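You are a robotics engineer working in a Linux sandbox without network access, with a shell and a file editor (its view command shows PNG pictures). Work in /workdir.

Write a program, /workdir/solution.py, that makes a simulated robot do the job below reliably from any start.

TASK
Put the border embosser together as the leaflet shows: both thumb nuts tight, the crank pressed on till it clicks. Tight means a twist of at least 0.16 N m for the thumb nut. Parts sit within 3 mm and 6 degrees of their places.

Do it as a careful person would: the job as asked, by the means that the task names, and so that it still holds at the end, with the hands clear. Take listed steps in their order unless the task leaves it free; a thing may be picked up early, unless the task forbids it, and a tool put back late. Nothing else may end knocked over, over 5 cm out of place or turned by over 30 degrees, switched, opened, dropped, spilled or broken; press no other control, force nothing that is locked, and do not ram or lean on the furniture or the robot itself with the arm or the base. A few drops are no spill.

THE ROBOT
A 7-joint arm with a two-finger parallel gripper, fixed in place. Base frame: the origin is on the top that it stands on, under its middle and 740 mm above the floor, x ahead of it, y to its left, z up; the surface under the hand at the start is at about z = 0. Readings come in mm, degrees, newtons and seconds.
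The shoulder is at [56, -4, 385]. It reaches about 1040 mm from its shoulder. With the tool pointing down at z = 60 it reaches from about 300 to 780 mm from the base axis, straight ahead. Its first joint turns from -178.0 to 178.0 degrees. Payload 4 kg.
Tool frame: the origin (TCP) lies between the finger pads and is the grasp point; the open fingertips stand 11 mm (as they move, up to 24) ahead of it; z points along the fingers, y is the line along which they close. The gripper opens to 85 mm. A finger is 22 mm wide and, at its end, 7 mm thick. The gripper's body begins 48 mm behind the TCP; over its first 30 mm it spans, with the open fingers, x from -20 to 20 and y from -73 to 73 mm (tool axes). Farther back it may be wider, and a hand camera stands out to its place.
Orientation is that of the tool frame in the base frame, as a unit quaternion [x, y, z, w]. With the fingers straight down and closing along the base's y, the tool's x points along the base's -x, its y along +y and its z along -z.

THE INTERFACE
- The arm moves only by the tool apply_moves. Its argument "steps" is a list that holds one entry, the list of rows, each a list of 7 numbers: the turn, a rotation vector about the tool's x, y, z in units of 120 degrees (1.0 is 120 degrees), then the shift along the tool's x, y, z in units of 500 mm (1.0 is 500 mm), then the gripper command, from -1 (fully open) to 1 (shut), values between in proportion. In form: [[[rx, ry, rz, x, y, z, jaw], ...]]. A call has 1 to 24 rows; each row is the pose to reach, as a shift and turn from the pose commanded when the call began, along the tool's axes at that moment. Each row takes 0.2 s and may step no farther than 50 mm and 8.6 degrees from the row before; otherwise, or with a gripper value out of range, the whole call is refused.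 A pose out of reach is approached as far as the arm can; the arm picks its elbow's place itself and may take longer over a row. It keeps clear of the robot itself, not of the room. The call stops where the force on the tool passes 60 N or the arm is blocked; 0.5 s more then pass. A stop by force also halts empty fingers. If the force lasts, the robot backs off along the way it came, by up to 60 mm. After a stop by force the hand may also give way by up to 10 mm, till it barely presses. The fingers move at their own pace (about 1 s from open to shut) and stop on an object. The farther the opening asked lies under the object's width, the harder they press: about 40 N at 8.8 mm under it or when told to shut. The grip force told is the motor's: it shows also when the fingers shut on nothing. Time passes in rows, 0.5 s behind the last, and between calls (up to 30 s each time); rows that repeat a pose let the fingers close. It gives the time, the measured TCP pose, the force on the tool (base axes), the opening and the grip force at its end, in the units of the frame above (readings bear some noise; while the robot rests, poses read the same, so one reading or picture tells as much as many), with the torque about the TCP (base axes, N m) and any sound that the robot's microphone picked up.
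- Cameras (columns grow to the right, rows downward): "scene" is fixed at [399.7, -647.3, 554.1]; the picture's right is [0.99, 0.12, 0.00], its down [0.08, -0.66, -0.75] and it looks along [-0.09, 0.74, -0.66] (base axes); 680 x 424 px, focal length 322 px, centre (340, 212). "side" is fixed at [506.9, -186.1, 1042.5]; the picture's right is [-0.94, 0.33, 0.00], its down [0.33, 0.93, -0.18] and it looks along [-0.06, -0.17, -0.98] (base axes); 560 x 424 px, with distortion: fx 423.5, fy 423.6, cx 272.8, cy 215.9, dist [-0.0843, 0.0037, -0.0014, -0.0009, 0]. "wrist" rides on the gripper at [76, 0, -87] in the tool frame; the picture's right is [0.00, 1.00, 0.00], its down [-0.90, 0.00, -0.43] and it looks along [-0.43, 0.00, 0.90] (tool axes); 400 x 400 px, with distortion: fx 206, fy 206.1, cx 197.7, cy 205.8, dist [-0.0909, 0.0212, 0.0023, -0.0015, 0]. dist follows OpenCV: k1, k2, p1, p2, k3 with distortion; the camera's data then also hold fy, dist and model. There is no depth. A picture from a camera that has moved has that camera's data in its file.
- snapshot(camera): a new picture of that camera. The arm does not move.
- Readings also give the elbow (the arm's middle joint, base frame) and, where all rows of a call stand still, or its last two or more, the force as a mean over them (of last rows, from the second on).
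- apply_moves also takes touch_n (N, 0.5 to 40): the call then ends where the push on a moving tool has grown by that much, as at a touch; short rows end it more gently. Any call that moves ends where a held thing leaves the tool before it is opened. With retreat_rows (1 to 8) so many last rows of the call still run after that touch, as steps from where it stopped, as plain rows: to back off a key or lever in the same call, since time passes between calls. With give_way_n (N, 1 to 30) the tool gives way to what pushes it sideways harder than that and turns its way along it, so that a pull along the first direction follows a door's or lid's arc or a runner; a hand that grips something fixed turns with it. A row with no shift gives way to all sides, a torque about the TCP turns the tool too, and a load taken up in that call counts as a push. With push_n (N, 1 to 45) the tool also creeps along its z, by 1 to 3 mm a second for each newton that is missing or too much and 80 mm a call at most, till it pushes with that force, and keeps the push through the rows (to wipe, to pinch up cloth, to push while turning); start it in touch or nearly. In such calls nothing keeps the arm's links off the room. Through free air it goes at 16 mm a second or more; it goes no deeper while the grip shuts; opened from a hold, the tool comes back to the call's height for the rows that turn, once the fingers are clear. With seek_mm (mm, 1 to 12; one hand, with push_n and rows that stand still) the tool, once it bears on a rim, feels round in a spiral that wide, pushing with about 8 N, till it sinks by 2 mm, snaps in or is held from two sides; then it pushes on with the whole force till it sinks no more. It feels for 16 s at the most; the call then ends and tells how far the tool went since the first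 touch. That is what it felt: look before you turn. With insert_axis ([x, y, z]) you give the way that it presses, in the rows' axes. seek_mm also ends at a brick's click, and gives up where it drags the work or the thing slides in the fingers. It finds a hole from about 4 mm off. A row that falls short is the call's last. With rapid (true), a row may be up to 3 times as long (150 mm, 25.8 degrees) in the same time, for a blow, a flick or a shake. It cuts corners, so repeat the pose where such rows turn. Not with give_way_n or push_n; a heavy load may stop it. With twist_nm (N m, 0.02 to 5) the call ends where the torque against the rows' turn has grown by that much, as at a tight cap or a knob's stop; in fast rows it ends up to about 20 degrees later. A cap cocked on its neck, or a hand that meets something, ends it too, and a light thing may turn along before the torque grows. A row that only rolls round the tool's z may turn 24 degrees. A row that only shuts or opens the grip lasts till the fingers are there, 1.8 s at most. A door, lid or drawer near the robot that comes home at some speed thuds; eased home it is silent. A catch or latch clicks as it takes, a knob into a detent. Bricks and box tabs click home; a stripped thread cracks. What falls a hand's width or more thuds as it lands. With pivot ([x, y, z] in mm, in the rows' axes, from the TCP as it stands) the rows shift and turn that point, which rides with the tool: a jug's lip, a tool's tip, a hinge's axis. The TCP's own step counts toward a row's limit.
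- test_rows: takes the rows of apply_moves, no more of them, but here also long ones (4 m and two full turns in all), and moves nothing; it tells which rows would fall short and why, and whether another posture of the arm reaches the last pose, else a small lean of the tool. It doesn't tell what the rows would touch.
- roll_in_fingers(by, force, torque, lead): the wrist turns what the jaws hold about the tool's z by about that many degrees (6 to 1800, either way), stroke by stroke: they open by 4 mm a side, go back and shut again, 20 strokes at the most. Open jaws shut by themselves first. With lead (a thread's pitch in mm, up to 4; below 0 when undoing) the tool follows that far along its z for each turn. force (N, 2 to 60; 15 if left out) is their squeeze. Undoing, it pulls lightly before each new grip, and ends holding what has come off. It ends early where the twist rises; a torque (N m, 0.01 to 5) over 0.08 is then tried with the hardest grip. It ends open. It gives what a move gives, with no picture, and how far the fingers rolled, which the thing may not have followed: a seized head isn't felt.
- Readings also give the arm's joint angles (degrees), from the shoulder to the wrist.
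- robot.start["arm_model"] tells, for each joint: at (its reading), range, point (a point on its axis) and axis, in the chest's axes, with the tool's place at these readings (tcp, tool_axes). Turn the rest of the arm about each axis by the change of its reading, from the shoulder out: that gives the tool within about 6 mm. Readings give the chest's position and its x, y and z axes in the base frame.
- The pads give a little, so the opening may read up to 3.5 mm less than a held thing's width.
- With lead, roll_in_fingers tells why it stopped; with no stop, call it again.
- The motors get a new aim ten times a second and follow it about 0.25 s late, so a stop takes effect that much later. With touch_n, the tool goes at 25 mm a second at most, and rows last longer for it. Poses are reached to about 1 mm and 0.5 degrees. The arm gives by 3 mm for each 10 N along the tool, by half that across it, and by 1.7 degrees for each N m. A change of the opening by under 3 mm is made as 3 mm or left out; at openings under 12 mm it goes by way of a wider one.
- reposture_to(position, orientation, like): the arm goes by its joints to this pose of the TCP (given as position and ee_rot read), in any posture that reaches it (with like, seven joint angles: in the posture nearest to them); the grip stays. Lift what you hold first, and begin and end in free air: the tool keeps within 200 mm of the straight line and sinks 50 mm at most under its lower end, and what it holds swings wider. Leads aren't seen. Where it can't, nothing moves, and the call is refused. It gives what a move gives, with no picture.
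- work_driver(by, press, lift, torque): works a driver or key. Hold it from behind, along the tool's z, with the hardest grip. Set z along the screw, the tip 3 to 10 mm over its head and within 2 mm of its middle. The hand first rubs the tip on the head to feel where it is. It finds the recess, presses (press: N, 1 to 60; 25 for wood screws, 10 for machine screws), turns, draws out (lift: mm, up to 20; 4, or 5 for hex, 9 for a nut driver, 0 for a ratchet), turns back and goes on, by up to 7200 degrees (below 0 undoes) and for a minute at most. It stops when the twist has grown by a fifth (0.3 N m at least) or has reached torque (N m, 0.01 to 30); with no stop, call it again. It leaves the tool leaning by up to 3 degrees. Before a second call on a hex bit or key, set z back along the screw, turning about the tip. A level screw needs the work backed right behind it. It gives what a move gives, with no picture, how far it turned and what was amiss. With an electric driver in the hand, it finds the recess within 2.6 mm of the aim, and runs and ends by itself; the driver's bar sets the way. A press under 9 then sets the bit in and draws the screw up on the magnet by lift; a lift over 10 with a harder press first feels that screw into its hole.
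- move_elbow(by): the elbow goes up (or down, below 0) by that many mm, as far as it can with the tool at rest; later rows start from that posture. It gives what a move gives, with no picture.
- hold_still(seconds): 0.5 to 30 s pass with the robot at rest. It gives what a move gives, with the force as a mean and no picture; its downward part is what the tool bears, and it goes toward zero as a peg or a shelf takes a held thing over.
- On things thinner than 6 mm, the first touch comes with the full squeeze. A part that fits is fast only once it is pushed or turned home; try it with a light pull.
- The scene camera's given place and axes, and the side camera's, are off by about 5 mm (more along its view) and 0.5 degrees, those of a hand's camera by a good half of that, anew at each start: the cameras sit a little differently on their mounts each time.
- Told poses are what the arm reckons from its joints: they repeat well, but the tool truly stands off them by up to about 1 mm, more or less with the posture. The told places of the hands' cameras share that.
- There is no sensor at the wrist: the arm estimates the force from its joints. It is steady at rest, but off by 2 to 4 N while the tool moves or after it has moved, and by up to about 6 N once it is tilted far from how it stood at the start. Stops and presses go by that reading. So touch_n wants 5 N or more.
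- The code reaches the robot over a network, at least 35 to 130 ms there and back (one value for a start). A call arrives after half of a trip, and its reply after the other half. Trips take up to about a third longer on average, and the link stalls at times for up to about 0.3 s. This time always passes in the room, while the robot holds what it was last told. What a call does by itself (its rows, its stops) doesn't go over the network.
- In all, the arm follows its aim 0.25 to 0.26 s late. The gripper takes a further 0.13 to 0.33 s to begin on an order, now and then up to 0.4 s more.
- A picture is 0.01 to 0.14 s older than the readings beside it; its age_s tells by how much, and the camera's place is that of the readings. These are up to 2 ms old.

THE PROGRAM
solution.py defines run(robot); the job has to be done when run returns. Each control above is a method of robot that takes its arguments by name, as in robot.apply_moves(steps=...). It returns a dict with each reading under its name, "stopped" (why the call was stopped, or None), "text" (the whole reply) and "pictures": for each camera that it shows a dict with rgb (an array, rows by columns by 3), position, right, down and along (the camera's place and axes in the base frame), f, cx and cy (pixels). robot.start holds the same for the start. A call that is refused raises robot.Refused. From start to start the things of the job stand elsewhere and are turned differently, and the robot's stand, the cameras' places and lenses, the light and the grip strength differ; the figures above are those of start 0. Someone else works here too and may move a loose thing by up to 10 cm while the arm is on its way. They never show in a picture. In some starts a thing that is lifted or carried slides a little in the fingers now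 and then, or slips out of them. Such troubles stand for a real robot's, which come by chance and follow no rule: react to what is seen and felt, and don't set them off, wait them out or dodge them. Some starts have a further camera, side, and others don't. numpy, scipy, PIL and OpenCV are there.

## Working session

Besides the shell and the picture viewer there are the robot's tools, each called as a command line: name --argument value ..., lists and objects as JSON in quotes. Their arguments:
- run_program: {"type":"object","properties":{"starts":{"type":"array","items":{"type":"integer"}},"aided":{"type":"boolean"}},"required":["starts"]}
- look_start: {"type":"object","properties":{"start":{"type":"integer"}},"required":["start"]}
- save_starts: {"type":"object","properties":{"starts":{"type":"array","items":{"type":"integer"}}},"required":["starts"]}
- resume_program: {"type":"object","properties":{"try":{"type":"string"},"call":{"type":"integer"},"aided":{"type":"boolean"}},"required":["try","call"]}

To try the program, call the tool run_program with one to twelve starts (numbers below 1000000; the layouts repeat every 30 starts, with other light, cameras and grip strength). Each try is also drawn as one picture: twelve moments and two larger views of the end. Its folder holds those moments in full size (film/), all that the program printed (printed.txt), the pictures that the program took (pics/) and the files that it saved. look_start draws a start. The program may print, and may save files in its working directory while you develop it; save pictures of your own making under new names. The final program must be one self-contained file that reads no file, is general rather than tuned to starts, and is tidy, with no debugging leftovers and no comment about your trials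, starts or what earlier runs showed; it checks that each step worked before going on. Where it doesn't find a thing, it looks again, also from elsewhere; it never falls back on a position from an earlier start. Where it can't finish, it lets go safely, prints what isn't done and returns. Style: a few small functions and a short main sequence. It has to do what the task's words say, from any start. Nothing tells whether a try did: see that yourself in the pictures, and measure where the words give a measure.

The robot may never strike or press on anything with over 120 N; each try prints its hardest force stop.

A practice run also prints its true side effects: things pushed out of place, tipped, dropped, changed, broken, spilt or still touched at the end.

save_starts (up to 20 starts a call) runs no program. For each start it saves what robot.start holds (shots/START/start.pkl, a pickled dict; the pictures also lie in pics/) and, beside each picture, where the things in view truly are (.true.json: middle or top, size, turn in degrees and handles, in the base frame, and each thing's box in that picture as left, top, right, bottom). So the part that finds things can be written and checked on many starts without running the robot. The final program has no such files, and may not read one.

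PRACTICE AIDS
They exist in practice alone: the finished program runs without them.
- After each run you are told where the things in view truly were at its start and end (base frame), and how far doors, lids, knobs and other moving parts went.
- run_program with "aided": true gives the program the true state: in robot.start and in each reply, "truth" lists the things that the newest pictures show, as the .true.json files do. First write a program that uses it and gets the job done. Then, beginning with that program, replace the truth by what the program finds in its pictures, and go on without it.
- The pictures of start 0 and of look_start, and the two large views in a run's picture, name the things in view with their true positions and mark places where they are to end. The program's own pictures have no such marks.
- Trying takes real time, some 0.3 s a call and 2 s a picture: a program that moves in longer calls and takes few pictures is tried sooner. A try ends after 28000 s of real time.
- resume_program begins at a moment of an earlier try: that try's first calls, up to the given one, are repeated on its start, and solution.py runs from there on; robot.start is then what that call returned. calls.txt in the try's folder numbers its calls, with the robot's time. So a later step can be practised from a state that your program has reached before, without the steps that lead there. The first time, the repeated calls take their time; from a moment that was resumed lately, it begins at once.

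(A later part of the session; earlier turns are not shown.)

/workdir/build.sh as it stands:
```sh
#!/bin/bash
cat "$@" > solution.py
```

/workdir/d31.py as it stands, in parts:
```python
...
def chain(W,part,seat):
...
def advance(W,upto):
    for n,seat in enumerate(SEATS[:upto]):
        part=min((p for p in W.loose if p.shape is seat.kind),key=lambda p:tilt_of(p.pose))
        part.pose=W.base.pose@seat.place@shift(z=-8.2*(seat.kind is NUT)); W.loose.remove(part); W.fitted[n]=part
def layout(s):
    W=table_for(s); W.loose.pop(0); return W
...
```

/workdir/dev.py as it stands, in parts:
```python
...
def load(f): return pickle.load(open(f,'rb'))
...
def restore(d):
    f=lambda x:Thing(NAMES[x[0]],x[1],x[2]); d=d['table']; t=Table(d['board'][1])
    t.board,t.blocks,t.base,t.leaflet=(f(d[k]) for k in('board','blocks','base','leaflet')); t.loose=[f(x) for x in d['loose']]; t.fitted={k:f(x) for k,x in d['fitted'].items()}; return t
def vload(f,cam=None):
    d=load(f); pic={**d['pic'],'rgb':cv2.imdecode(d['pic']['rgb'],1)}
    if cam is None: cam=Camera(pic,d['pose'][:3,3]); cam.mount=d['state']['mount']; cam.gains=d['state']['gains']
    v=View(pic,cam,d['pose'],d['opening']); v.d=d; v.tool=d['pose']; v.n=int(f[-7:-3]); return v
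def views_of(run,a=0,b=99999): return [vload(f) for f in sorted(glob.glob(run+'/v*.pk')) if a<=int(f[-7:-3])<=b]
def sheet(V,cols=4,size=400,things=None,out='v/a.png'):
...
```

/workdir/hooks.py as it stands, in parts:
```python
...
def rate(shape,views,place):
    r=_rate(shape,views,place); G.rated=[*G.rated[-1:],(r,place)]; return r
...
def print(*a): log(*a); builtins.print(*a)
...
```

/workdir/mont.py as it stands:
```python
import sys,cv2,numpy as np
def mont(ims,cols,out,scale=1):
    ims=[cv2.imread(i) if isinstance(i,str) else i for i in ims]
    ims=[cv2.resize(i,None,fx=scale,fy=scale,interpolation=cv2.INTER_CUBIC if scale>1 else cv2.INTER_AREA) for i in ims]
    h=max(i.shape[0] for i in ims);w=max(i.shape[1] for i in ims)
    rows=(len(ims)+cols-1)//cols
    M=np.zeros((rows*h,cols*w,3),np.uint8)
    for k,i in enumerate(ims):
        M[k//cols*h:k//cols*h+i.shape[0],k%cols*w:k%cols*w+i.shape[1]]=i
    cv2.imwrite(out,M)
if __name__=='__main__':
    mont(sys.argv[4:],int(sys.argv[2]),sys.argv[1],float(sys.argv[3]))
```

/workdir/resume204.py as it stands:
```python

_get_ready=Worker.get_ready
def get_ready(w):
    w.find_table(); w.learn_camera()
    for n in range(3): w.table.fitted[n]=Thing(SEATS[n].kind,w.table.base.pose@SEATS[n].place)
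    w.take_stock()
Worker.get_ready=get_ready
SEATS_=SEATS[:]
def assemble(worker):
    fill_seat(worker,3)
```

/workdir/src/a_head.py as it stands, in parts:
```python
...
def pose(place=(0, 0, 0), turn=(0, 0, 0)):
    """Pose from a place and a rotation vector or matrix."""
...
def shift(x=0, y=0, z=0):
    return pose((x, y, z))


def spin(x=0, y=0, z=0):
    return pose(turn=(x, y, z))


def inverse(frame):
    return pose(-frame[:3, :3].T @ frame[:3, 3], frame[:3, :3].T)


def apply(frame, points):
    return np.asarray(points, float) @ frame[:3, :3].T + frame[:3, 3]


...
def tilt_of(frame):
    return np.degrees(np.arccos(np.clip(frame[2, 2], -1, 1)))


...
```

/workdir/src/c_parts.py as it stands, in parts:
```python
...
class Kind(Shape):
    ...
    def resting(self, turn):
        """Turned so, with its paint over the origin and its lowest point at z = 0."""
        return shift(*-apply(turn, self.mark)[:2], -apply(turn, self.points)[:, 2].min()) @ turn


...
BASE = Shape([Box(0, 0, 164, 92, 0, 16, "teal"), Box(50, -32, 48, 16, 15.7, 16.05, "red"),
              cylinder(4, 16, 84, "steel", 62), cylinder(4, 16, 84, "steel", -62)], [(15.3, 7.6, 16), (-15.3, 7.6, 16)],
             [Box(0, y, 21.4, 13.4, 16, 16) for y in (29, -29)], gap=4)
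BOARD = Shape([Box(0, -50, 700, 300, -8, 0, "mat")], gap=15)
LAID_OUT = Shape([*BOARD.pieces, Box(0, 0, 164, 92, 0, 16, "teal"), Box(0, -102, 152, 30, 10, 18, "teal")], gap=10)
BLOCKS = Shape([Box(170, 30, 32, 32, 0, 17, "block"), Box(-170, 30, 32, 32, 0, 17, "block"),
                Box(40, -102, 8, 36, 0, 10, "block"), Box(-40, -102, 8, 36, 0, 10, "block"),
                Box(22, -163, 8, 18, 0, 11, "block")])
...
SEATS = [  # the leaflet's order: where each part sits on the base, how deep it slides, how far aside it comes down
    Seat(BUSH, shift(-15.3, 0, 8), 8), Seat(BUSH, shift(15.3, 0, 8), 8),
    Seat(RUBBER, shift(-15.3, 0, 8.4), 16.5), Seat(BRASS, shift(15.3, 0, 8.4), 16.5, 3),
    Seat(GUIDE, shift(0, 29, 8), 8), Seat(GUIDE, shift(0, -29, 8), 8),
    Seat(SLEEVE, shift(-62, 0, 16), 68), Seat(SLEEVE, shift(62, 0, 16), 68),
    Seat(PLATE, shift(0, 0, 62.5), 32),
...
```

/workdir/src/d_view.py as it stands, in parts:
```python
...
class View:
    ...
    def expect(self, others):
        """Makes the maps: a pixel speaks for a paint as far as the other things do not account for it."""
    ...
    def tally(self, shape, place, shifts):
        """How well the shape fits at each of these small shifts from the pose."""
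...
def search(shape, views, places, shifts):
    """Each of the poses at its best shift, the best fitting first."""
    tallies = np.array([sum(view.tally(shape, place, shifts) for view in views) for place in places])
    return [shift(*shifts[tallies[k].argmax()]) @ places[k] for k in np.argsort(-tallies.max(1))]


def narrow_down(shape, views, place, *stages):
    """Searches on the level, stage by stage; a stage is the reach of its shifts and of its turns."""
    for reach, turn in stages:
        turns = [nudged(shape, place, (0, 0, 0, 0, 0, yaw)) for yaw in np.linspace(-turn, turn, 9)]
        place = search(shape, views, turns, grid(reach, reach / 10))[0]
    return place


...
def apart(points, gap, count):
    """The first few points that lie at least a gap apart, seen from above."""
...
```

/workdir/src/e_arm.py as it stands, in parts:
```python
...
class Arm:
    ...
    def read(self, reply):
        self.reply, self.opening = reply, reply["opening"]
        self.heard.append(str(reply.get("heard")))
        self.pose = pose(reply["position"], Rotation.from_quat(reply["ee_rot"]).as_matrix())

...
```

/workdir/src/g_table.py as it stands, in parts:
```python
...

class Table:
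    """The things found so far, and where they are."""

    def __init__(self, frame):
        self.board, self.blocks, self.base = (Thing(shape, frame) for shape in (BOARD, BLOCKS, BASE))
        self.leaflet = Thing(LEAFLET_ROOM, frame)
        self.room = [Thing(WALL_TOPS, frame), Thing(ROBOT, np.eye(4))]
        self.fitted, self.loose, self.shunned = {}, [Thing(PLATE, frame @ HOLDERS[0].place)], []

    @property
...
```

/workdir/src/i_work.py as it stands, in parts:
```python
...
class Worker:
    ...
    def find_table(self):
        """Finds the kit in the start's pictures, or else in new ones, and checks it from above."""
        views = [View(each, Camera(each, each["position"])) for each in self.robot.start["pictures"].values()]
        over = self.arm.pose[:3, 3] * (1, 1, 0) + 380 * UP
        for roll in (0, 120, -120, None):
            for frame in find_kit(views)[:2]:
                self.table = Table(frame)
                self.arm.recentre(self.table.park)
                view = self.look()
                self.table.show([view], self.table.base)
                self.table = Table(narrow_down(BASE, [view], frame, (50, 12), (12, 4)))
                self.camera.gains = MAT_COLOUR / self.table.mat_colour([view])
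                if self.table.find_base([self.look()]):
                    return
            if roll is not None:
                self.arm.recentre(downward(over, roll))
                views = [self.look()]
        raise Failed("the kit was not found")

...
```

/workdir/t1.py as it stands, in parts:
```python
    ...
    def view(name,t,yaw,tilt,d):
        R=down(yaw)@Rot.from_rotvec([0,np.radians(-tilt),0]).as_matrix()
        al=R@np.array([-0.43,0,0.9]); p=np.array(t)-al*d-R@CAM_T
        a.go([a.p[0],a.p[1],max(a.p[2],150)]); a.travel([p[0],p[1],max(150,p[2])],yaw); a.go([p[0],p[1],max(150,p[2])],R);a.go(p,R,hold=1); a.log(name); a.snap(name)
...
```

View /workdir/runs/035_start204/film.png

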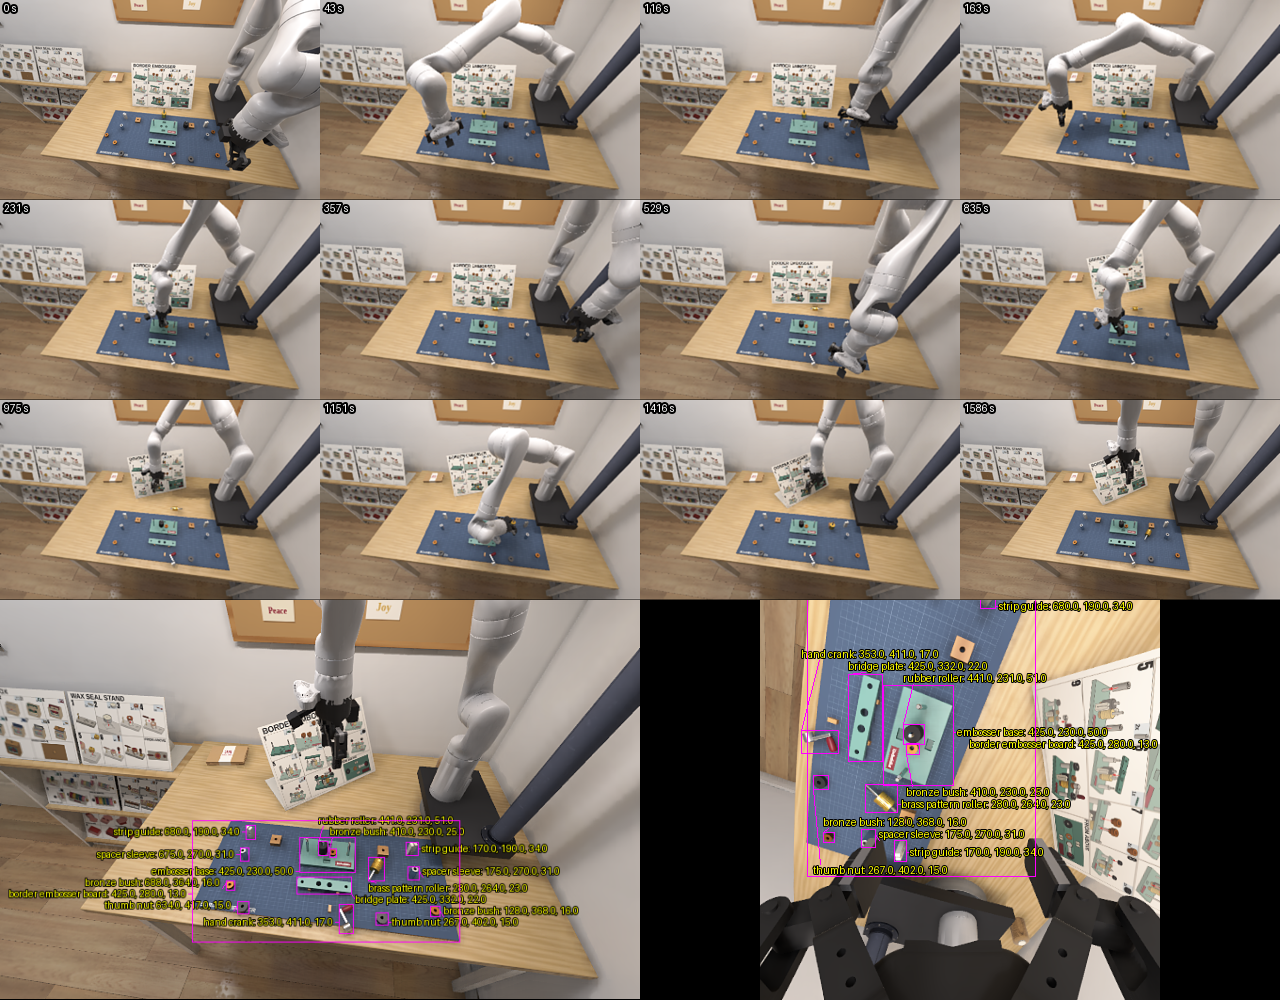

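```bash
cd /workdir && cp old/solution_034.py solution.py && cat src/d_view.py
```

```text
# ---------------------------------------------------------------- pictures

class Camera:
    """What is learnt about a camera: its pose from the TCP and the gains that even out its colours."""

    def __init__(self, picture, origin):
        frame = self.frame(picture, origin)
        self.mount = shift(*apply(inverse(frame), picture["position"]))
        self.gains = np.ones(3)

    @staticmethod
    def frame(picture, origin):
        return pose(origin, np.column_stack([picture[key] for key in ("right", "down", "along")]))


def colour_features(colours):
    """Warmth, greenness and brightness, each in units of its spread on one paint."""
    red, green, blue = np.moveaxis(colours, -1, 0)
    total = red + green + blue + 30
    return np.stack([(red - blue) / total / 0.04, (green - (red + blue) / 2) / total / 0.02, np.log(total) / 0.22], -1)


class View:
    """One picture, with maps of how well each pixel fits an edge or a paint."""
    RIM, WAYS = 120, 8

    def __init__(self, picture, camera, tool=None, opening=None):
        self.picture, self.camera = picture, camera
        self.frame = camera.frame(picture, picture["position"] if tool is None else tool[:3, 3])
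        self.image = cv2.GaussianBlur(picture["rgb"].astype(np.float32), (0, 0), 0.7)
        self.clear = np.zeros(self.image.shape[:2], np.uint8)
        self.clear[2:-2, 2:-2] = 1
        self.others, self.maps, self.taken = [], None, None
        if tool is not None:
            corners = [lattice(*zip(*box)) for box in hand_boxes(opening)[[0, 1, 2, 4, 5, 6]]]
            corners += [lattice((-20, 20), (side * opening * 0.4, side * 110), (-35, -50)) for side in (1, -1)]
            self.clear[int(0.82 * len(self.clear)):] = 0
            self.clear[self.covered([apply(tool, each) for each in corners])] = 0

    @property
    def pose(self):
        return self.frame @ self.camera.mount

    def project(self, points, mount=None):
        local = apply(inverse(self.frame @ (self.camera.mount if mount is None else mount)), points)
        x, y = np.moveaxis(np.clip(local[..., :2] / np.maximum(local[..., 2:], 1), -1.6, 1.6), -1, 0)
        k1, k2, p1, p2, k3 = self.picture.get("dist", np.zeros(5))
        r = x * x + y * y
        radial = 1 + r * (k1 + r * (k2 + r * k3))
        u = x * radial + 2 * p1 * x * y + p2 * (r + 2 * x * x)
        v = y * radial + 2 * p2 * x * y + p1 * (r + 2 * y * y)
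        f = self.picture["f"]
        return np.stack([f * u + self.picture["cx"], self.picture.get("fy", f) * v + self.picture["cy"]], -1)

    def covered(self, solids):
        """The pixels within the hull of any of these sets of points."""
        mask = np.zeros_like(self.clear)
        for points in solids:
            ahead = apply(inverse(self.pose), points)[:, 2] > 10
            if ahead.sum() > 2:
                cv2.fillConvexPoly(mask, cv2.convexHull(np.round(self.project(points[ahead])).astype(np.int32)), 1)
        return mask > 0

    def at(self, image, pixels):
        rows, columns = image.shape[:2]
        return image[np.clip(np.rint(pixels[..., 1]), 0, rows - 1).astype(int),
                     np.clip(np.rint(pixels[..., 0]), 0, columns - 1).astype(int)]

    def likeness(self):
        """For each paint, how much each pixel looks like it."""
        features = colour_features(self.image * self.camera.gains).astype(np.float32)
        out = {}
        for paint, ramp in PALETTE.items():
            shades = np.vstack([np.linspace(a, b, 5) for a, b in zip(ramp, ramp[1:])])
            shades = colour_features(np.minimum(shades, 255 * self.camera.gains)).astype(np.float32)
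            nearest = (features ** 2).sum(-1) + ((shades ** 2).sum(1) - 2 * features @ shades.T).min(-1)
            out[paint] = np.exp(-nearest / 4).astype(np.float16)
        return out

    def edginess(self):
        """For each way across, how much more than its surroundings each pixel looks like an edge."""
        image = np.sqrt(cv2.GaussianBlur(self.image, (0, 0), 0.8) + 10)
        across, down = (cv2.Sobel(image, -1, *order) / 8 for order in ((1, 0), (0, 1)))
        slopes = [np.linalg.norm(across * np.cos(way) + down * np.sin(way), axis=2)
                  for way in np.arange(self.WAYS) * np.pi / self.WAYS]
        edges = [np.clip((slope - 0.5 * slopes[k - self.WAYS // 2]) / 0.6, 0, 1) for k, slope in enumerate(slopes)]
        return [(edge - np.maximum(cv2.GaussianBlur(edge, (0, 0), 5), 0.25)).astype(np.float16) for edge in edges]

    def expect(self, others):
        """Makes the maps: a pixel speaks for a paint as far as the other things do not account for it."""
        self.others = others
        like = self.likeness
        mat = self.covered([apply(each.pose, BOARD.points) for each in others if each.shape is BOARD])
        walls = cv2.morphologyEx(like["pale"].astype(np.float32), cv2.MORPH_OPEN, np.ones((45, 45)))
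        backdrop = np.maximum(np.where(mat, like["mat"], like["wood"]), np.maximum(walls, 0.25))
        self.taken = np.zeros((*mat.shape, len(PAINTS)), bool)
        for k, paint in enumerate(PAINTS):
            mask = self.covered([apply(each.pose, hull) for each in others for own, hull in each.shape.hulls if own == paint])
            mask = self.taken[..., k] = cv2.dilate(mask.astype(np.uint8), np.ones((5, 5))) > 0
            backdrop[mask] = np.maximum(backdrop[mask], like[paint][mask])
        printed = self.covered([apply(each.pose, LEAFLET.points) for each in others if each.shape is LEAFLET])
        backdrop[printed] = np.maximum(backdrop[printed], 0.6)
        layers = np.array([like[paint] - backdrop for paint in PAINTS] + self.edginess) * self.clear
        self.maps = np.pad((100 * layers).astype(np.int8), ((0, 0), (self.RIM, self.RIM), (self.RIM, self.RIM)))

    def cells(self, layers, pixels):
        """Flat indices into the maps."""
        _, rows, columns = self.maps.shape
        column, row = np.clip(np.rint(pixels).astype(int) + self.RIM, 0, (columns - 1, rows - 1)).T
        return (layers * rows + row) * columns + column

    def open_to(self, points):
        """Whether each point shows, as far as the hand and the other things go."""
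        hidden = self.at(self.clear, self.project(points)) == 0
        for each in self.others if len(points) else ():
            hidden |= each.hides(points, self.pose[:3, 3])
        return ~hidden

    def faces(self, shape, place):
        """Points of the visible surface in the base frame, their paints, cells in the maps and areas."""
        points, areas, paints = shape.faces(apply(inverse(place), self.pose[:3, 3]), place[2, :3])
        points = apply(place, points)
        return points, paints, self.cells(paints, self.project(points)), areas

    def lines(self, shape, place):
        """Model points of the visible outline, their pixels, normals in the picture and weights as areas."""
        lines = shape.outline(apply(inverse(place), self.pose[:3, 3]), place[2, :3])
        pixels = self.project(apply(place, lines[:, :3]))
        along = self.project(apply(place, lines[:, :3] + 0.1 * lines[:, 3:])) - pixels
        scale = np.linalg.norm(apply(place, shape.middle) - self.pose[:3, 3]) / self.picture["f"]
        return lines[:, :3], pixels, unit(along[:, ::-1] * (-1, 1)), 40 * scale * np.linalg.norm(along, axis=1)

    def tally(self, shape, place, shifts):
        """How well the shape fits at each of these small shifts from the pose."""
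        _, _, cells, areas = self.faces(shape, place)
        _, pixels, normals, lengths = self.lines(shape, place)
        ways = np.rint(np.arctan2(normals[:, 1], normals[:, 0]) * self.WAYS / np.pi).astype(int) % self.WAYS
        cells = np.r_[cells, self.cells(len(PAINTS) + ways, pixels)]
        middle = apply(place, shape.middle)
        moves = np.rint(self.project(middle + shifts) - self.project(middle)).astype(int) @ (1, self.maps.shape[2])
        moves, back = np.unique(moves, return_inverse=True)
        return (self.maps.take(moves[:, None] + cells, mode="clip") @ np.r_[areas, lengths].astype(np.float32))[back] / 100

    def rate(self, shape, place):
        """How much of the shape's paint and outline is found, how much of them shows and how much is hidden."""
        patches, paints, cells, areas = self.faces(shape, place)
        telling = ~self.at(self.taken, self.project(patches))[np.arange(len(paints)), paints]
        points, pixels, _, lengths = self.lines(shape, place)
        _, found, _, weights = self.match(shape, place, 1.5)
        scores = np.r_[self.maps.take(cells) / 100, weights * np.exp(-((found - pixels) ** 2).sum(1) / 0.8) - 0.2]
        shows = self.open_to(np.vstack([patches, apply(place, points)]))
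        sizes = np.r_[areas * (0.3 + 0.7 * telling), lengths]
        return np.array([scores @ (sizes * shows), sizes @ shows, sizes @ ~shows])

    def match(self, shape, place, span):
        """For each outline point, the picture's edge within span pixels of it, and a weight."""
        points, pixels, normals, _ = self.lines(shape, place)
        offsets = np.arange(-span - 1.5, span + 1.6, 0.25)
        grid = (pixels[:, None] + offsets[:, None] * normals[:, None]).astype(np.float32)
        colours = np.sqrt(np.maximum(cv2.remap(self.image, grid[..., 0], grid[..., 1], cv2.INTER_CUBIC), 0) + 10)
        slope = np.linalg.norm(colours[:, 8:] - colours[:, :-8], axis=2)
        left, mid, right, offsets = slope[:, :-4], slope[:, 2:-2], slope[:, 4:], offsets[6:-6]
        peaks = (mid >= slope[:, 1:-3]) & (mid >= slope[:, 3:-1])
        worth = peaks * mid / (mid + 1.5) * np.exp(-0.5 * (offsets / span) ** 2)
        best = np.arange(len(points)), worth.argmax(1)
        fine = np.clip((left - right)[best] / ((left - 2 * mid + right)[best] - 1e-6) / 4, -0.25, 0.25)
        weight = peaks[best] * np.clip(mid[best] - 0.3, 0, 1) * self.open_to(apply(place, points))
        return points, pixels + (offsets[best[1]] + fine)[:, None] * normals, normals, weight


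FREE, LEVEL = np.diag((0.02, 0.02, 0.2, 0.05, 0.05, 0.02)), np.diag((0.02, 0.02, 10, 30, 30, 0.02))


def refine(shape, views, place, stiffness, spans=(4, 3, 2, 1.5)):
    """Moves a pose till the shape's outline lies on the pictures' edges; stiffness weighs its shift and turn."""
    prior = place
    for span in spans:
        matches = [view.match(shape, place, span) for view in views]

        def misfit(change):
            moved = nudged(shape, place, change)
            off = np.r_[apply(moved, shape.middle) - apply(prior, shape.middle), turn_of(moved @ inverse(prior))]
            return np.concatenate([((view.project(apply(moved, points)) - found) * normals).sum(1)
                                   for view, (points, found, normals, _) in zip(views, matches)] + [stiffness @ off])
        place = nudged(shape, place, robust_step(misfit, 6, np.concatenate([m[3] for m in matches]), span / 4))
    return place


def nudged(shape, place, change):
    """The pose shifted, and turned about the shape's middle, in base axes."""
    middle = apply(place, shape.middle)
    return pose(middle + change[:3], change[3:]) @ shift(*-middle) @ place


def robust_step(misfit, count, weights, scale):
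    """Gauss-Newton step that discounts outliers; misfits beyond the weights count in full."""
    start = misfit(np.zeros(count))
    slopes = np.column_stack([(misfit(row) - start) / 0.01 for row in np.eye(count) * 0.01])
    change, trust = np.zeros(count), np.ones(len(start))
    for _ in range(5):
        trust[:len(weights)] = weights / (1 + ((start + slopes @ change)[:len(weights)] / scale) ** 2)
        change = -np.linalg.solve(slopes.T @ (slopes * trust[:, None]) + 1e-3 * np.eye(count), slopes.T @ (start * trust))
    return change


def rate(shape, views, place):
    """The evidence for the shape at this pose, as a share of what could have been seen."""
    found, shown, hidden = sum(view.rate(shape, place) for view in views)
    return found / (shown + 0.15 * hidden + 300)


def grid(reach, step, lifts=(0,)):
    span = np.arange(-reach, reach + 0.1, step)
    return lattice(span, span, lifts)


def search(shape, views, places, shifts):
    """Each of the poses at its best shift, the best fitting first."""
    tallies = np.array([sum(view.tally(shape, place, shifts) for view in views) for place in places])
    return [shift(*shifts[tallies[k].argmax()]) @ places[k] for k in np.argsort(-tallies.max(1))]


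def narrow_down(shape, views, place, *stages):
    """Searches on the level, stage by stage; a stage is the reach of its shifts and of its turns."""
    for reach, turn in stages:
        turns = [nudged(shape, place, (0, 0, 0, 0, 0, yaw)) for yaw in np.linspace(-turn, turn, 9)]
        place = search(shape, views, turns, grid(reach, reach / 10))[0]
    return place


def disc(radius):
    return cv2.getStructuringElement(cv2.MORPH_ELLIPSE, (2 * max(1, round(radius)) + 1,) * 2)


def spots(views, paint, frame, xs, ys, heights, size):
    """The places, on a grid in the frame, where the views agree on a blob of this paint; the best come first."""
    best = []
    for height in heights:
        points = apply(frame, lattice(xs, ys, [0])) * (1, 1, 0) + (0, 0, height)
        votes, seen = np.zeros((2, len(points)), np.float32)
        for view in views:
            pixels = view.project(points)
            votes += np.maximum(view.maps.take(view.cells(PAINTS.index(paint), pixels)), -10) / 100
            seen += view.at(view.clear, pixels)
        votes = (votes / (seen + 0.5)).reshape(len(xs), -1)
        votes = cv2.GaussianBlur(votes, (0, 0), size)
        votes -= np.maximum(cv2.morphologyEx(votes, cv2.MORPH_OPEN, disc(5 * size)), 0)
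        peaks = np.flatnonzero(votes == cv2.dilate(votes, np.ones((9, 9))))
        best += [(votes.flat[k], points[k]) for k in peaks if votes.flat[k] > 0.05]
    return [point for _, point in sorted(best, key=lambda each: -each[0])]


def apart(points, gap, count):
    """The first few points that lie at least a gap apart, seen from above."""
    out = []
    for point in points:
        if len(out) < count and all(np.linalg.norm((point - other)[:2]) > gap for other in out):
            out.append(point)
    return out


def calibrate(camera, views, base):
    """Finds the camera's mount together with the base's pose; the base stands level at its known height."""
    told = camera.mount
    places = [refine(BASE, [view], narrow_down(BASE, [view], base, (24, 4), (5, 1)), FREE) for view in views]
    for span, scale in ((2, 20), (4, 1), (3, 0.75), (2, 0.5), (1.5, 0.4)):
        matches = [view.match(BASE, place, span) for view, place in zip(views, places)]

        def changed(change):
            return base @ pose((*change[:2], 0), (0, 0, change[2])), camera.mount @ pose(change[3:6], change[6:])

        def misfit(change):
            place, mount = changed(change)
            off = inverse(told) @ mount
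            return np.concatenate([((view.project(apply(place, points), mount) - found) * normals).sum(1)
                                   for view, (points, found, normals, _) in zip(views, matches)]
                                  + [0.1 * off[:3, 3], turn_of(off)])
        base, camera.mount = changed(robust_step(misfit, 9, np.concatenate([m[3] for m in matches]), scale))
        places = [base] * len(views)
    return base
```

```bash
cd /workdir && grep -v "held change\|move_elbow" runs/035_start204/log.txt | cut -c1-210 | sed -n '90,140p' | grep -v REJECTED; ls runs/035_start204 | head -20; ls runs | cut -c1-3 | sort | uniq -c | tr '\n' ' '; ls runs/03[0-3]_*/v000*.pk | wc -l
```

```text
  #636 picked off [-0.3  0.  -0. ] op 29.6 23.5
  #652 apply_moves {'push_n': 12}  {'the tool went since the first touch': [0.2, 0.0, -1.0]} F [-1.1, -1.1, 5.7]
  #652 lower False [ 0.6 -0.3 17. ]
  #660 apply_moves {'push_n': 12} stopped in row 3: it sank and bears again, or is held from two sides; the commanded pose i {'the tool went since the first touch': [1.6, 6.6, -16.6]} F [1.0, 1.5, -2.0]
  #660 lower True [1.6 7.  0. ]
#662 t1172 cpu293 == stock 
  #669 apply_moves {} stopped in row 4: the arm was blocked; the commanded pose is now the measured one {'the forearm leant on something, up to 70 N': ''} F [0.9, 0.0, -1.1]
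  #669 FAILED in travel: the arm was stopped on its way; pos [ 194.9 -156.4  143.9] op 85.3
  #711 BASE False 2 s0.16 [0. 0.] -0.0 [(array([-0.4, -0.2]), np.float64(-179.9))]
  #719 review NUT [208.2 187.    7.8] t5 s0.33 [err [-0.  -0.2  0.8] t0] 
  #727 review GUIDE [-254.9  -41.1   26. ] t0 s0.34 [err [ 0.4 -0.5 -0. ] t0] 
  #735 review BUSH [261.2 134.1   8. ] t8 s0.41 [err [-1.2 -0.3  0. ] t0] 
  #759 review PLATE [ -0.5 102.   15. ] t3 s0.33 [err [0.  0.1 1. ] t0] 
  #767 review BRASS [-169.   -10.6   43. ] t0 s0.31 [err [-0.6 -0.1 -1. ] t0] 
  #799 review NUT [-158.7  171.5    7.6] t2 s0.34 [err [-0.  -0.1  0.6] t0] 
  stock: GUIDE [255.  -39.5  26. ] t0 s0.37; BUSH [-297.7  136.7    8.4] t5 s0.40; CRANK [-73.  180.5   9.9] t83 s0.45; NUT [208.2 187.    7.8] t5 s0.33; GUIDE [-254.9  -41.1   26. ] t0 s0.34; BUSH [261.2 134.1
  #941 review BRASS [-169.   -10.5   43. ] t0 s0.32 [err [-0.7 -0.1 -1. ] t0] 
  plan seat cost 0.9 w30 tip [-2.   0.  27.5] lean 0/0 gaps 7/7
  #948 picked off [-0.1  0.   0.2] op 29.9 27.7
  #953 FAILED in put: the brass roller did not get to its place; pos [445.6 232.  135.7] op 29.9
  #966 BASE False 2 s0.10 [0. 0.] -0.0 [(array([-0.4, -0.2]), np.float64(-179.9))]
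  #978 BASE False 3 s0.09 [0. 0.] -0.0 [(array([-0.4, -0.2]), np.float64(-179.9))]
  #990 BASE False 3 s0.10 [0. 0.] -0.0 [(array([-0.4, -0.2]), np.float64(-179.9))]
  #1002 FAILED in check_base: the base was lost from sight; pos [372.2 254.5 159.9] op 84.7
The embosser is not finished: the base was lost from sight
  #1006 reposture_to {}  {} F [-0.1, 0.3, -2.0]
#1006 t1586 cpu377 end
calls.txt
film
film.png
log.txt
pics
printed.txt
s0022.pk
s0327.pk
s0662.pk
solution.py
v0004.pk
v0006.pk
v0010.pk
v0014.pk
v0018.pk
v0022.pk
v0026.pk
v0030.pk
v0034.pk
v0038.pk
      1 002       1 004       1 005       1 006       2 007       2 008       8 009       2 010       1 011       3 012       1 013       1 014       1 015       2 016       2 017       2 018       1 019       1 020       1 021       4 022       1 023       1 024       1 025      12 026       1 027      12 028      12 029       1 030      12 031      11 032      12 033      12 034       1 035 70
```

```bash
cd /workdir && cat > d44.py <<'E'
from dev import *
for run in sorted(glob.glob('runs/035_*')+glob.glob('runs/03[1-3]_*')):
    fs=sorted(glob.glob(run+'/v*.pk'))[:2]
    if not fs: continue
    s=load(sorted(glob.glob(run+'/s0*.pk'))[0]); base=restore(s).base.pose
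    if '035' in run: base=base@spin(z=180)
    o=run[5:]
    for f in fs:
        v=vload(f); v.expect([])
        for S in (LAID_OUT,BLOCKS,BOARD):
            o+=' | %.2f %.2f'%tuple(rate(S,[v],base@spin(z=y)) for y in (0,180))
        o+=' T %.0f %.0f ##'%tuple(v.tally(LAID_OUT,base@spin(z=y),np.zeros((1,3)))[0]/1000 for y in (0,180))
    print(o,flush=True)
sheet(views_of('runs/035_start204',0,22),cols=3)
E
OMP_NUM_THREADS=1 python3 d44.py
```

```text
031_start121 | 0.37 0.07 | 0.17 -0.16 | 0.35 0.02 T 70 14 ## | 0.57 0.14 | 0.12 -0.19 | 0.53 0.07 T 106 26 ##
031_start127 | 0.57 0.11 | 0.21 -0.18 | 0.53 0.03 T 109 22 ## | 0.58 0.09 | 0.09 -0.19 | 0.54 -0.01 T 110 18 ##
031_start128 | 0.48 0.10 | 0.07 -0.18 | 0.46 0.05 T 93 20 ## | 0.56 0.12 | 0.04 -0.20 | 0.52 0.06 T 107 24 ##
031_start133 | 0.53 0.13 | 0.09 -0.18 | 0.49 0.05 T 101 25 ## | 0.59 0.17 | 0.14 -0.18 | 0.55 0.08 T 112 31 ##
031_start137 | 0.53 0.15 | 0.02 -0.17 | 0.51 0.08 T 103 27 ## | 0.57 0.17 | 0.10 -0.17 | 0.55 0.11 T 109 31 ##
031_start144 | 0.53 0.12 | 0.15 -0.17 | 0.48 0.04 T 98 22 ## | 0.60 0.13 | 0.06 -0.19 | 0.55 0.04 T 113 24 ##
031_start145 | 0.47 0.05 | 0.15 -0.16 | 0.44 -0.03 T 87 9 ## | 0.60 0.15 | 0.04 -0.17 | 0.57 0.06 T 112 28 ##
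031_start146 | 0.55 0.12 | 0.04 -0.18 | 0.53 0.03 T 105 22 ## | 0.55 0.10 | 0.01 -0.19 | 0.52 0.02 T 103 20 ##
031_start147 | 0.57 0.19 | 0.03 -0.19 | 0.54 0.11 T 100 30 ## | 0.54 0.14 | -0.05 -0.20 | 0.51 0.06 T 96 23 ##
031_start148 | 0.56 0.13 | 0.13 -0.21 | 0.54 0.06 T 110 27 ## | 0.55 0.12 | 0.11 -0.22 | 0.52 0.04 T 107 23 ##
031_start149 | 0.55 0.15 | -0.04 -0.19 | 0.52 0.08 T 109 29 ## | 0.56 0.13 | 0.00 -0.17 | 0.54 0.06 T 111 25 ##
031_start154 | 0.55 0.12 | 0.14 -0.19 | 0.51 0.05 T 107 23 ## | 0.58 0.12 | 0.09 -0.19 | 0.54 0.04 T 113 23 ##
032_start157 | 0.57 0.12 | 0.11 -0.19 | 0.53 0.04 T 110 23 ## | 0.58 0.09 | 0.08 -0.18 | 0.54 0.02 T 112 18 ##
032_start158 | 0.60 0.12 | 0.21 -0.19 | 0.57 0.03 T 110 22 ## | 0.61 0.12 | 0.19 -0.18 | 0.57 0.03 T 112 22 ##
032_start160 | 0.47 0.10 | 0.22 -0.13 | 0.43 0.03 T 88 18 ## | 0.60 0.14 | 0.15 -0.16 | 0.56 0.05 T 112 26 ##
032_start163 | 0.51 0.13 | 0.16 -0.15 | 0.48 0.05 T 98 25 ## | 0.57 0.13 | 0.08 -0.17 | 0.54 0.06 T 111 25 ##
032_start167 | 0.54 0.11 | 0.11 -0.18 | 0.50 0.02 T 102 20 ## | 0.62 0.13 | 0.15 -0.19 | 0.58 0.03 T 117 24 ##
032_start168 | 0.54 0.16 | 0.11 -0.15 | 0.51 0.10 T 103 30 ## | 0.56 0.15 | 0.06 -0.17 | 0.51 0.08 T 106 28 ##
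032_start170 | 0.58 0.16 | 0.10 -0.16 | 0.54 0.09 T 112 30 ## | 0.58 0.15 | 0.06 -0.17 | 0.54 0.08 T 111 28 ##
032_start172 | 0.53 0.11 | 0.18 -0.15 | 0.50 0.03 T 102 21 ## | 0.59 0.13 | 0.09 -0.17 | 0.56 0.03 T 114 25 ##
032_start173 | 0.39 0.08 | 0.18 -0.16 | 0.39 0.04 T 79 17 ## | 0.56 0.12 | 0.11 -0.19 | 0.54 0.06 T 110 24 ##
032_start175 | 0.36 0.04 | 0.08 -0.15 | 0.34 -0.01 T 70 9 ## | 0.55 0.14 | -0.01 -0.18 | 0.53 0.07 T 105 26 ##
032_start180 | 0.55 0.13 | 0.09 -0.19 | 0.53 0.03 T 104 25 ## | 0.55 0.13 | 0.13 -0.19 | 0.53 0.03 T 104 24 ##
033_start170 | 0.58 0.16 | 0.10 -0.16 | 0.55 0.09 T 112 29 ## | 0.57 0.14 | 0.06 -0.17 | 0.54 0.08 T 111 27 ##
033_start173 | 0.36 0.08 | 0.01 -0.16 | 0.36 0.05 T 69 15 ## | 0.52 0.13 | -0.03 -0.19 | 0.53 0.08 T 100 25 ##
033_start181 | 0.47 0.06 | 0.02 -0.22 | 0.43 0.01 T 88 12 ## | 0.57 0.11 | 0.12 -0.19 | 0.54 0.04 T 107 21 ##
033_start182 | 0.49 0.09 | 0.10 -0.17 | 0.45 0.02 T 93 16 ## | 0.59 0.12 | 0.06 -0.19 | 0.54 0.04 T 111 22 ##
033_start183 | 0.35 0.06 | 0.18 -0.18 | 0.33 -0.00 T 68 11 ## | 0.60 0.18 | 0.12 -0.20 | 0.57 0.08 T 115 34 ##
033_start184 | 0.56 0.16 | 0.12 -0.18 | 0.56 0.09 T 109 30 ## | 0.57 0.16 | 0.11 -0.19 | 0.56 0.09 T 110 30 ##
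033_start185 | 0.57 0.13 | 0.07 -0.19 | 0.54 0.06 T 110 25 ## | 0.55 0.11 | 0.05 -0.19 | 0.52 0.05 T 107 23 ##
033_start186 | 0.30 0.02 | 0.13 -0.20 | 0.29 -0.03 T 60 5 ## | 0.55 0.14 | 0.04 -0.18 | 0.52 0.08 T 107 28 ##
033_start189 | 0.47 0.12 | -0.08 -0.19 | 0.48 0.07 T 85 22 ## | 0.46 0.09 | -0.08 -0.18 | 0.47 0.03 T 83 15 ##
033_start191 | 0.47 0.11 | 0.13 -0.16 | 0.47 0.06 T 91 22 ## | 0.52 0.12 | 0.06 -0.18 | 0.52 0.06 T 100 24 ##
033_start192 | 0.54 0.13 | -0.01 -0.20 | 0.53 0.07 T 104 26 ## | 0.52 0.12 | -0.03 -0.20 | 0.52 0.07 T 101 24 ##
033_start209 | 0.56 0.15 | 0.11 -0.15 | 0.53 0.06 T 109 29 ## | 0.57 0.15 | 0.05 -0.15 | 0.54 0.05 T 111 28 ##
035_start204 | 0.57 0.12 | 0.18 -0.19 | 0.54 0.05 T 105 21 ## | 0.49 0.09 | 0.12 -0.20 | 0.46 0.03 T 90 16 ##
```

View /workdir/v/a.png

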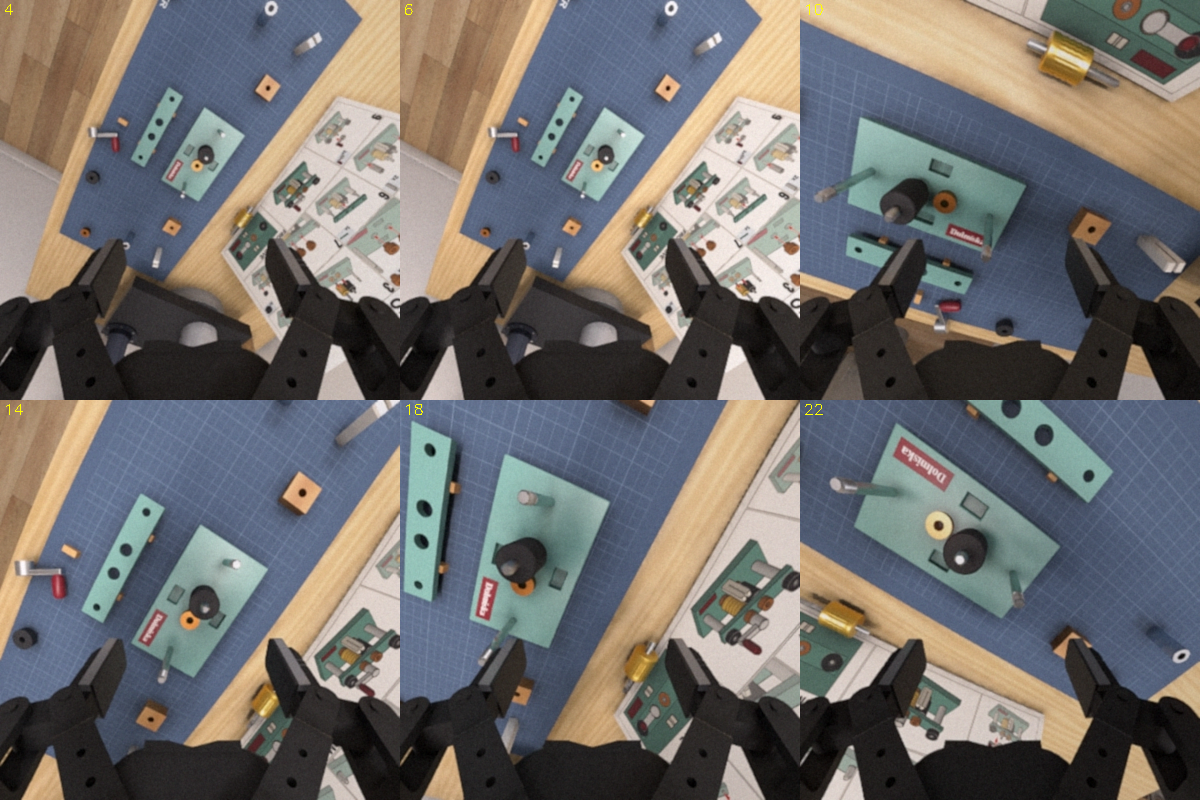

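```bash
cd /workdir && python3 - <<'E'
def sub(f,old,new):
    s=open(f).read(); assert s.count(old)==1,old
    open(f,'w').write(s.replace(old,new))
sub('src/g_table.py','''class Table:
''','''def right_way_round(view, base):
    """The base looks much the same from both sides; the board under it tells them apart."""
    view.expect([])
    return search(LAID_OUT, [view], [base, base @ spin(z=180)], np.zeros((1, 3)))[0]


class Table:
''')
sub('src/i_work.py','''self.table = Table(narrow_down(BASE, [view], frame, (50, 12), (12, 4)))''','''self.table = Table(right_way_round(view, narrow_down(BASE, [view], frame, (50, 12), (12, 4))))''')
E
./build.sh src/[a-w]_*.py hooks.py resume204.py
```

```text
(no output)
```

resume_program --try "034_start204" --call 198 --aided true

```text
start 204: the program ran to its end; ended at 638 s after 249 calls; force stops 0; side effects: none; picture: runs/036_start204/film.png
truly, at the start (base frame, mm): bronze bush middle [753.0, 326.0, 16.0], turned 34.0 degrees; bronze bush middle [129.0, 231.0, 16.0], turned -128.0 degrees; bronze bush middle [688.0, 364.0, 16.0], turned -43.0 degrees; bronze bush middle [128.0, 368.0, 16.0], turned -77.0 degrees; brass pattern roller middle [432.0, 154.0, 51.0], turned -91.0 degrees; rubber roller middle [293.0, 214.0, 42.0], turned 144.0 degrees; strip guide middle [680.0, 190.0, 34.0], turned 160.0 degrees; spacer sleeve middle [675.0, 270.0, 31.0], turned -180.0 degrees; strip guide middle [170.0, 190.0, 34.0], turned -160.0 degrees; spacer sleeve middle [175.0, 270.0, 31.0], turned -180.0 degrees; bridge plate middle [425.0, 332.0, 22.0], turned -180.0 degrees; thumb nut middle [634.0, 417.0, 15.0], turned 65.0 degrees; thumb nut middle [267.0, 402.0, 15.0], turned -166.0 degrees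; hand crank middle [353.0, 411.0, 17.0], turned -59.0 degrees; border embosser board middle [425.0, 280.0, 13.0], turned -180.0 degrees; embosser base middle [425.0, 230.0, 50.0], turned -180.0 degrees
truly, at the end (base frame, mm): bronze bush middle [410.0, 230.0, 25.0], turned 19.0 degrees; bronze bush middle [688.0, 364.0, 16.0], turned -43.0 degrees; bronze bush middle [128.0, 368.0, 16.0], turned -77.0 degrees; brass pattern roller middle [410.0, 231.0, 60.0], turned 112.0 degrees; rubber roller middle [441.0, 231.0, 51.0], turned 129.0 degrees; strip guide middle [680.0, 190.0, 34.0], turned 160.0 degrees; spacer sleeve middle [675.0, 270.0, 31.0], turned -180.0 degrees; strip guide middle [170.0, 190.0, 34.0], turned -160.0 degrees; spacer sleeve middle [175.0, 270.0, 31.0], turned -180.0 degrees; bridge plate middle [425.0, 332.0, 22.0], turned 180.0 degrees; thumb nut middle [634.0, 417.0, 15.0], turned 65.0 degrees; thumb nut middle [267.0, 402.0, 15.0], turned -166.0 degrees; hand crank middle [353.0, 411.0, 17.0], turned -59.0 degrees; embosser base middle [425.0, 230.0, 50.0], turned 180.0 degrees; border embosser board middle [425.0, 280.0, 13.0], turned 180.0 degrees; border embosser leaflet middle [462.0, -31.0, 133.0], turned -177.0 degrees
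```

```bash
cd /workdir && cp old/solution_034.py solution.py; grep -v "move_elbow" runs/036_start204/log.txt | cut -c1-230 | head -70; grep -n "def \|^[A-Z]" src/b_shape.py | head -5
```

```text
  #2 reposture_to {}  {} F [0.3, -0.3, -1.9]
  #6 BASE True 1 s0.56 [-0.1  1.9] -1.8 [(array([1.2, 0.2]), np.float64(-0.2))]
  base [425.3 230.    8. ] -179.8 mount [   2.4  -29.9 -113. ] [ 0.3 -0.3 -0.1] gains [0.99, 1.03, 1.03]
#22 t310 cpu3 == stock 
  #70 review NUT [ 157.5 -171.9    7. ] t0 s0.39 [err [ 0.2 -0.   0. ] t0] 
  #78 review NUT [-209.5 -185.3    7. ] t0 s0.40 [err [0. 0. 0.] t0] 
  #86 review BRASS [ 74.2 159.3   6.8] t90 s0.33 [err [-0.1 -0.9 -0.2] t90] 
  #94 review BRASS [ 73.9 158.6   6.8] t90 s0.24 [err [ 0.1 -0.2 -0.2] t90] REJECTED
  stock: PLATE [   0.1 -101.2   14. ] t0 s1.00; CRANK [  72.  -179.8   11.7] t83 s0.52; SLEEVE [-249.7  -38.5   23.3] t0 s0.48; GUIDE [-255.2   41.    26. ] t0 s0.45; BUSH [-262.4 -132.3    8.4] t0 s0.45; SLEEVE [250.2 -40.7  23.3
#94 t416 cpu57 == fill_seat 3
#94 t416 cpu57 == stock 
  #150 review BRASS [ 73.8 158.8   5.7] t90 s0.39 [err [ 0.1 -0.2 -1.3] t90] 
  stock: PLATE [   0.1 -101.    14. ] t0 s1.00; CRANK [  72.1 -179.6   11.7] t83 s0.52; SLEEVE [-249.8  -38.6   23.3] t0 s0.48; GUIDE [-255.3   40.9   26. ] t0 s0.45; BUSH [-262.4 -132.4    8.4] t0 s0.45; SLEEVE [250.1 -40.3  23.3
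  #158 review BRASS [ 73.8 158.4   6.8] t90 s0.36 [err [ 0.1  0.3 -0.2] t90] 
  plan stage [ 244.1 -119.4   16.2] t90 cost 3.9 w35.0 tip [ 5.5  0.  34. ] lean 0/0 gaps 7/7
  #165 picked off [-0.   0.   0.7] op 36.0 27.3
  #171 held change [-0.1  0.1  0.7] 0.0  [err [-0.4  0.8  0.3] t90]
  #172 lower True [-0.   0.9 -0.6]
  #182 review BRASS [ 230.4 -161.2   14.8] t90 s0.38 [err [-0.7  0.3 -0.2] t90] 
  plan stage [-170.    30.     0.5] t0 cost 5.5 w30 tip [-6.   0.  33.5] lean 41/49 gaps 7/7
  #194 picked off [-0.5  0.  -0.1] op 29.6 23.4
  #207 held change [-4.3  0.2  4.5] 0.3  [err [ 0.6 -0.1 -3.2] t1]
  #208 lower True [-0.1 -0.4 -2.6]
  #221 review BRASS [-170.1   31.6   44.9] t1 s0.42 [err [ 0.5 -0.1  0.9] t0] 
  plan seat cost 0.8 w30 tip [ 2.   0.  23.5] lean 7/7 gaps 7/7
  #228 picked off [-0.   0.   0.3] op 29.6 28.5
  #234 held change [-0.8  0.2  0.1] -0.4  [err [ 0.2 -0.2  0.5] t1]
  #235 lower True [-0.1  0.2  1.7]
  #245 sits True [-0.1  0.2  0.2] s0.40 raised 0.31  [err [ 0.1 -0.8 -0.6] t0] base 0.57
  #249 reposture_to {}  {} F [-0.9, 0.8, -0.2]
#249 t638 cpu101 end
3:def steps(low, high, gap, least=2):
9:def lattice(*ranges):
13:def ring(x, radius, z, gap):
20:def segment(a, b, gap):
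27:    def __init__(self, x, y, width, depth, bottom, top, paint=None):
```

View /workdir/runs/036_start204/film.png

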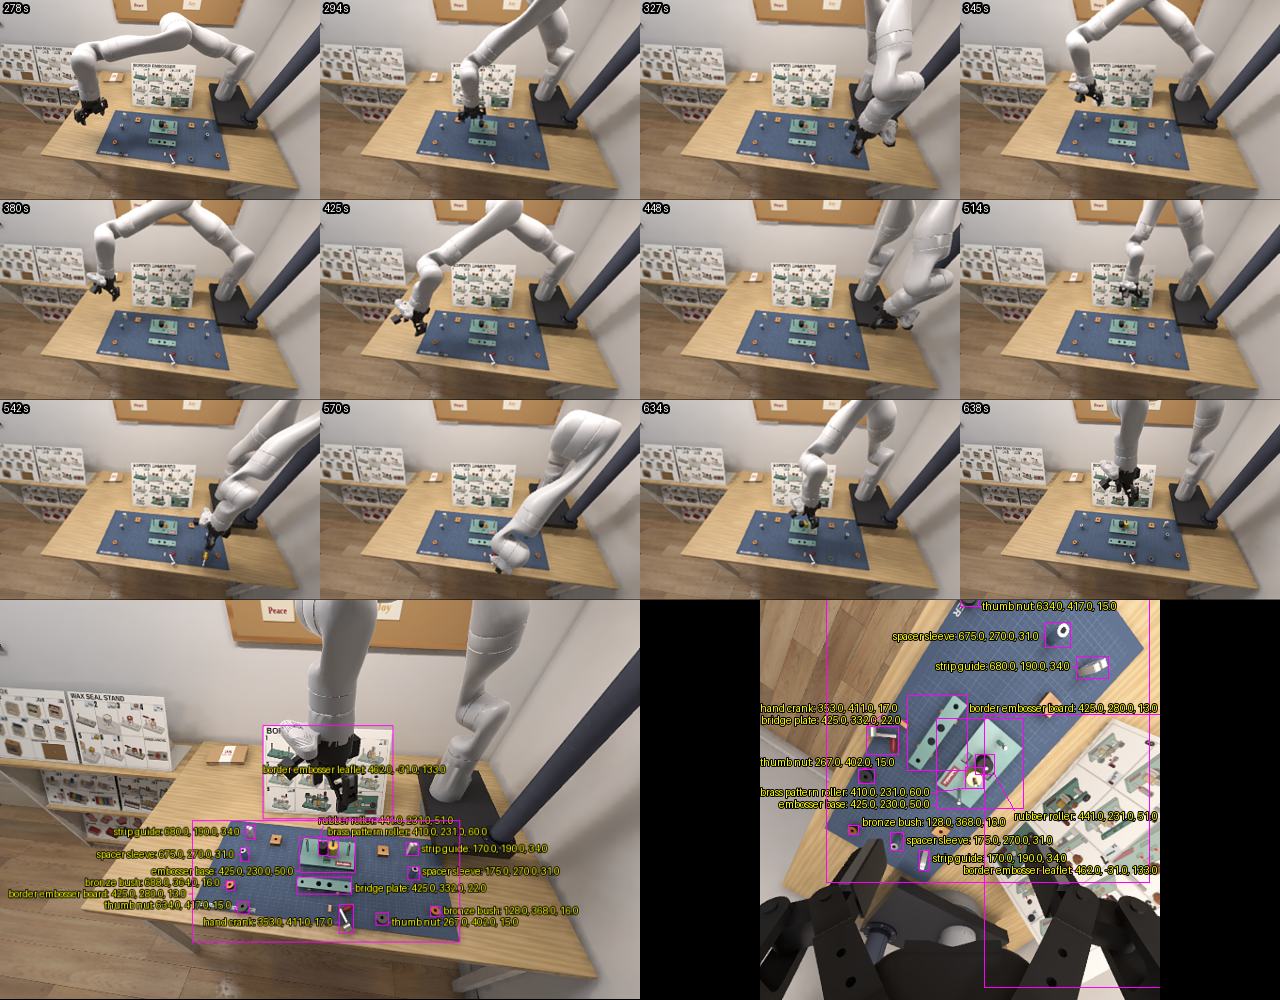

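```bash
cd /workdir && grep -h "plan stage" runs/02[6-9]_*/log.txt runs/03[0-3]_*/log.txt | sed -E 's/.*\] (t[0-9]+) cost [0-9.]+ (w[0-9.]+).*/\1 \2/' | sort | uniq -c; cat > d45.py <<'E'
# lying parts at random places on the mat: which chains are planned
from dev import *
from d31 import chain, layout, advance
rng=np.random.default_rng(1)
for s in range(int(sys.argv[1]),int(sys.argv[2])):
  for num in (0,3,6,11):
    seat=SEATS[num]; K=seat.kind
    W=layout(s); advance(W,num); part=min((p for p in W.loose if p.shape is K),key=lambda p:tilt_of(p.pose)); t0=time.time()
    others=np.vstack([apply(e.pose,e.shape.points) for e in (W.blocks,W.base,*W.loose) if e is not part]); tree=cKDTree(others[:,:2])
    while 1:
        R=K.resting(spin(z=rng.uniform(0,360))@spin(y=90)); P=W.board.pose@shift(rng.uniform(-300,300),rng.uniform(-180,85))@R
        if tree.query(apply(P,K.points)[:,:2])[0].min()>1: break
    part.pose=P
    print(s,K.name,apply(inverse(W.board.pose),part.middle).round(),chain(W,part,seat),'%.0fs'%(time.time()-t0),flush=True)
E
export OMP_NUM_THREADS=1; python3 d45.py 0 12 > /tmp/a1 2>&1 & python3 d45.py 12 24 > /tmp/a2 2>&1; wait; cat /tmp/a1 /tmp/a2 | grep "L[0-9]\|NONE\|LOOP\|Error"; cat /tmp/a1 /tmp/a2 | wc -l
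```

```text
     28 t0 w12
     65 t0 w14
      1 t0 w20
     28 t0 w22
      6 t0 w28
     12 t0 w30
      1 t100 w14.5
      1 t100 w20
      8 t100 w22
     15 t100 w28
      6 t180 w22
    108 t90 w14
     18 t90 w17.2
      6 t90 w22
      7 t90 w30
Still running in the background as job /tmp/bash_jobs.1000/8cfa62a4c6b1 (pid 11261).
```

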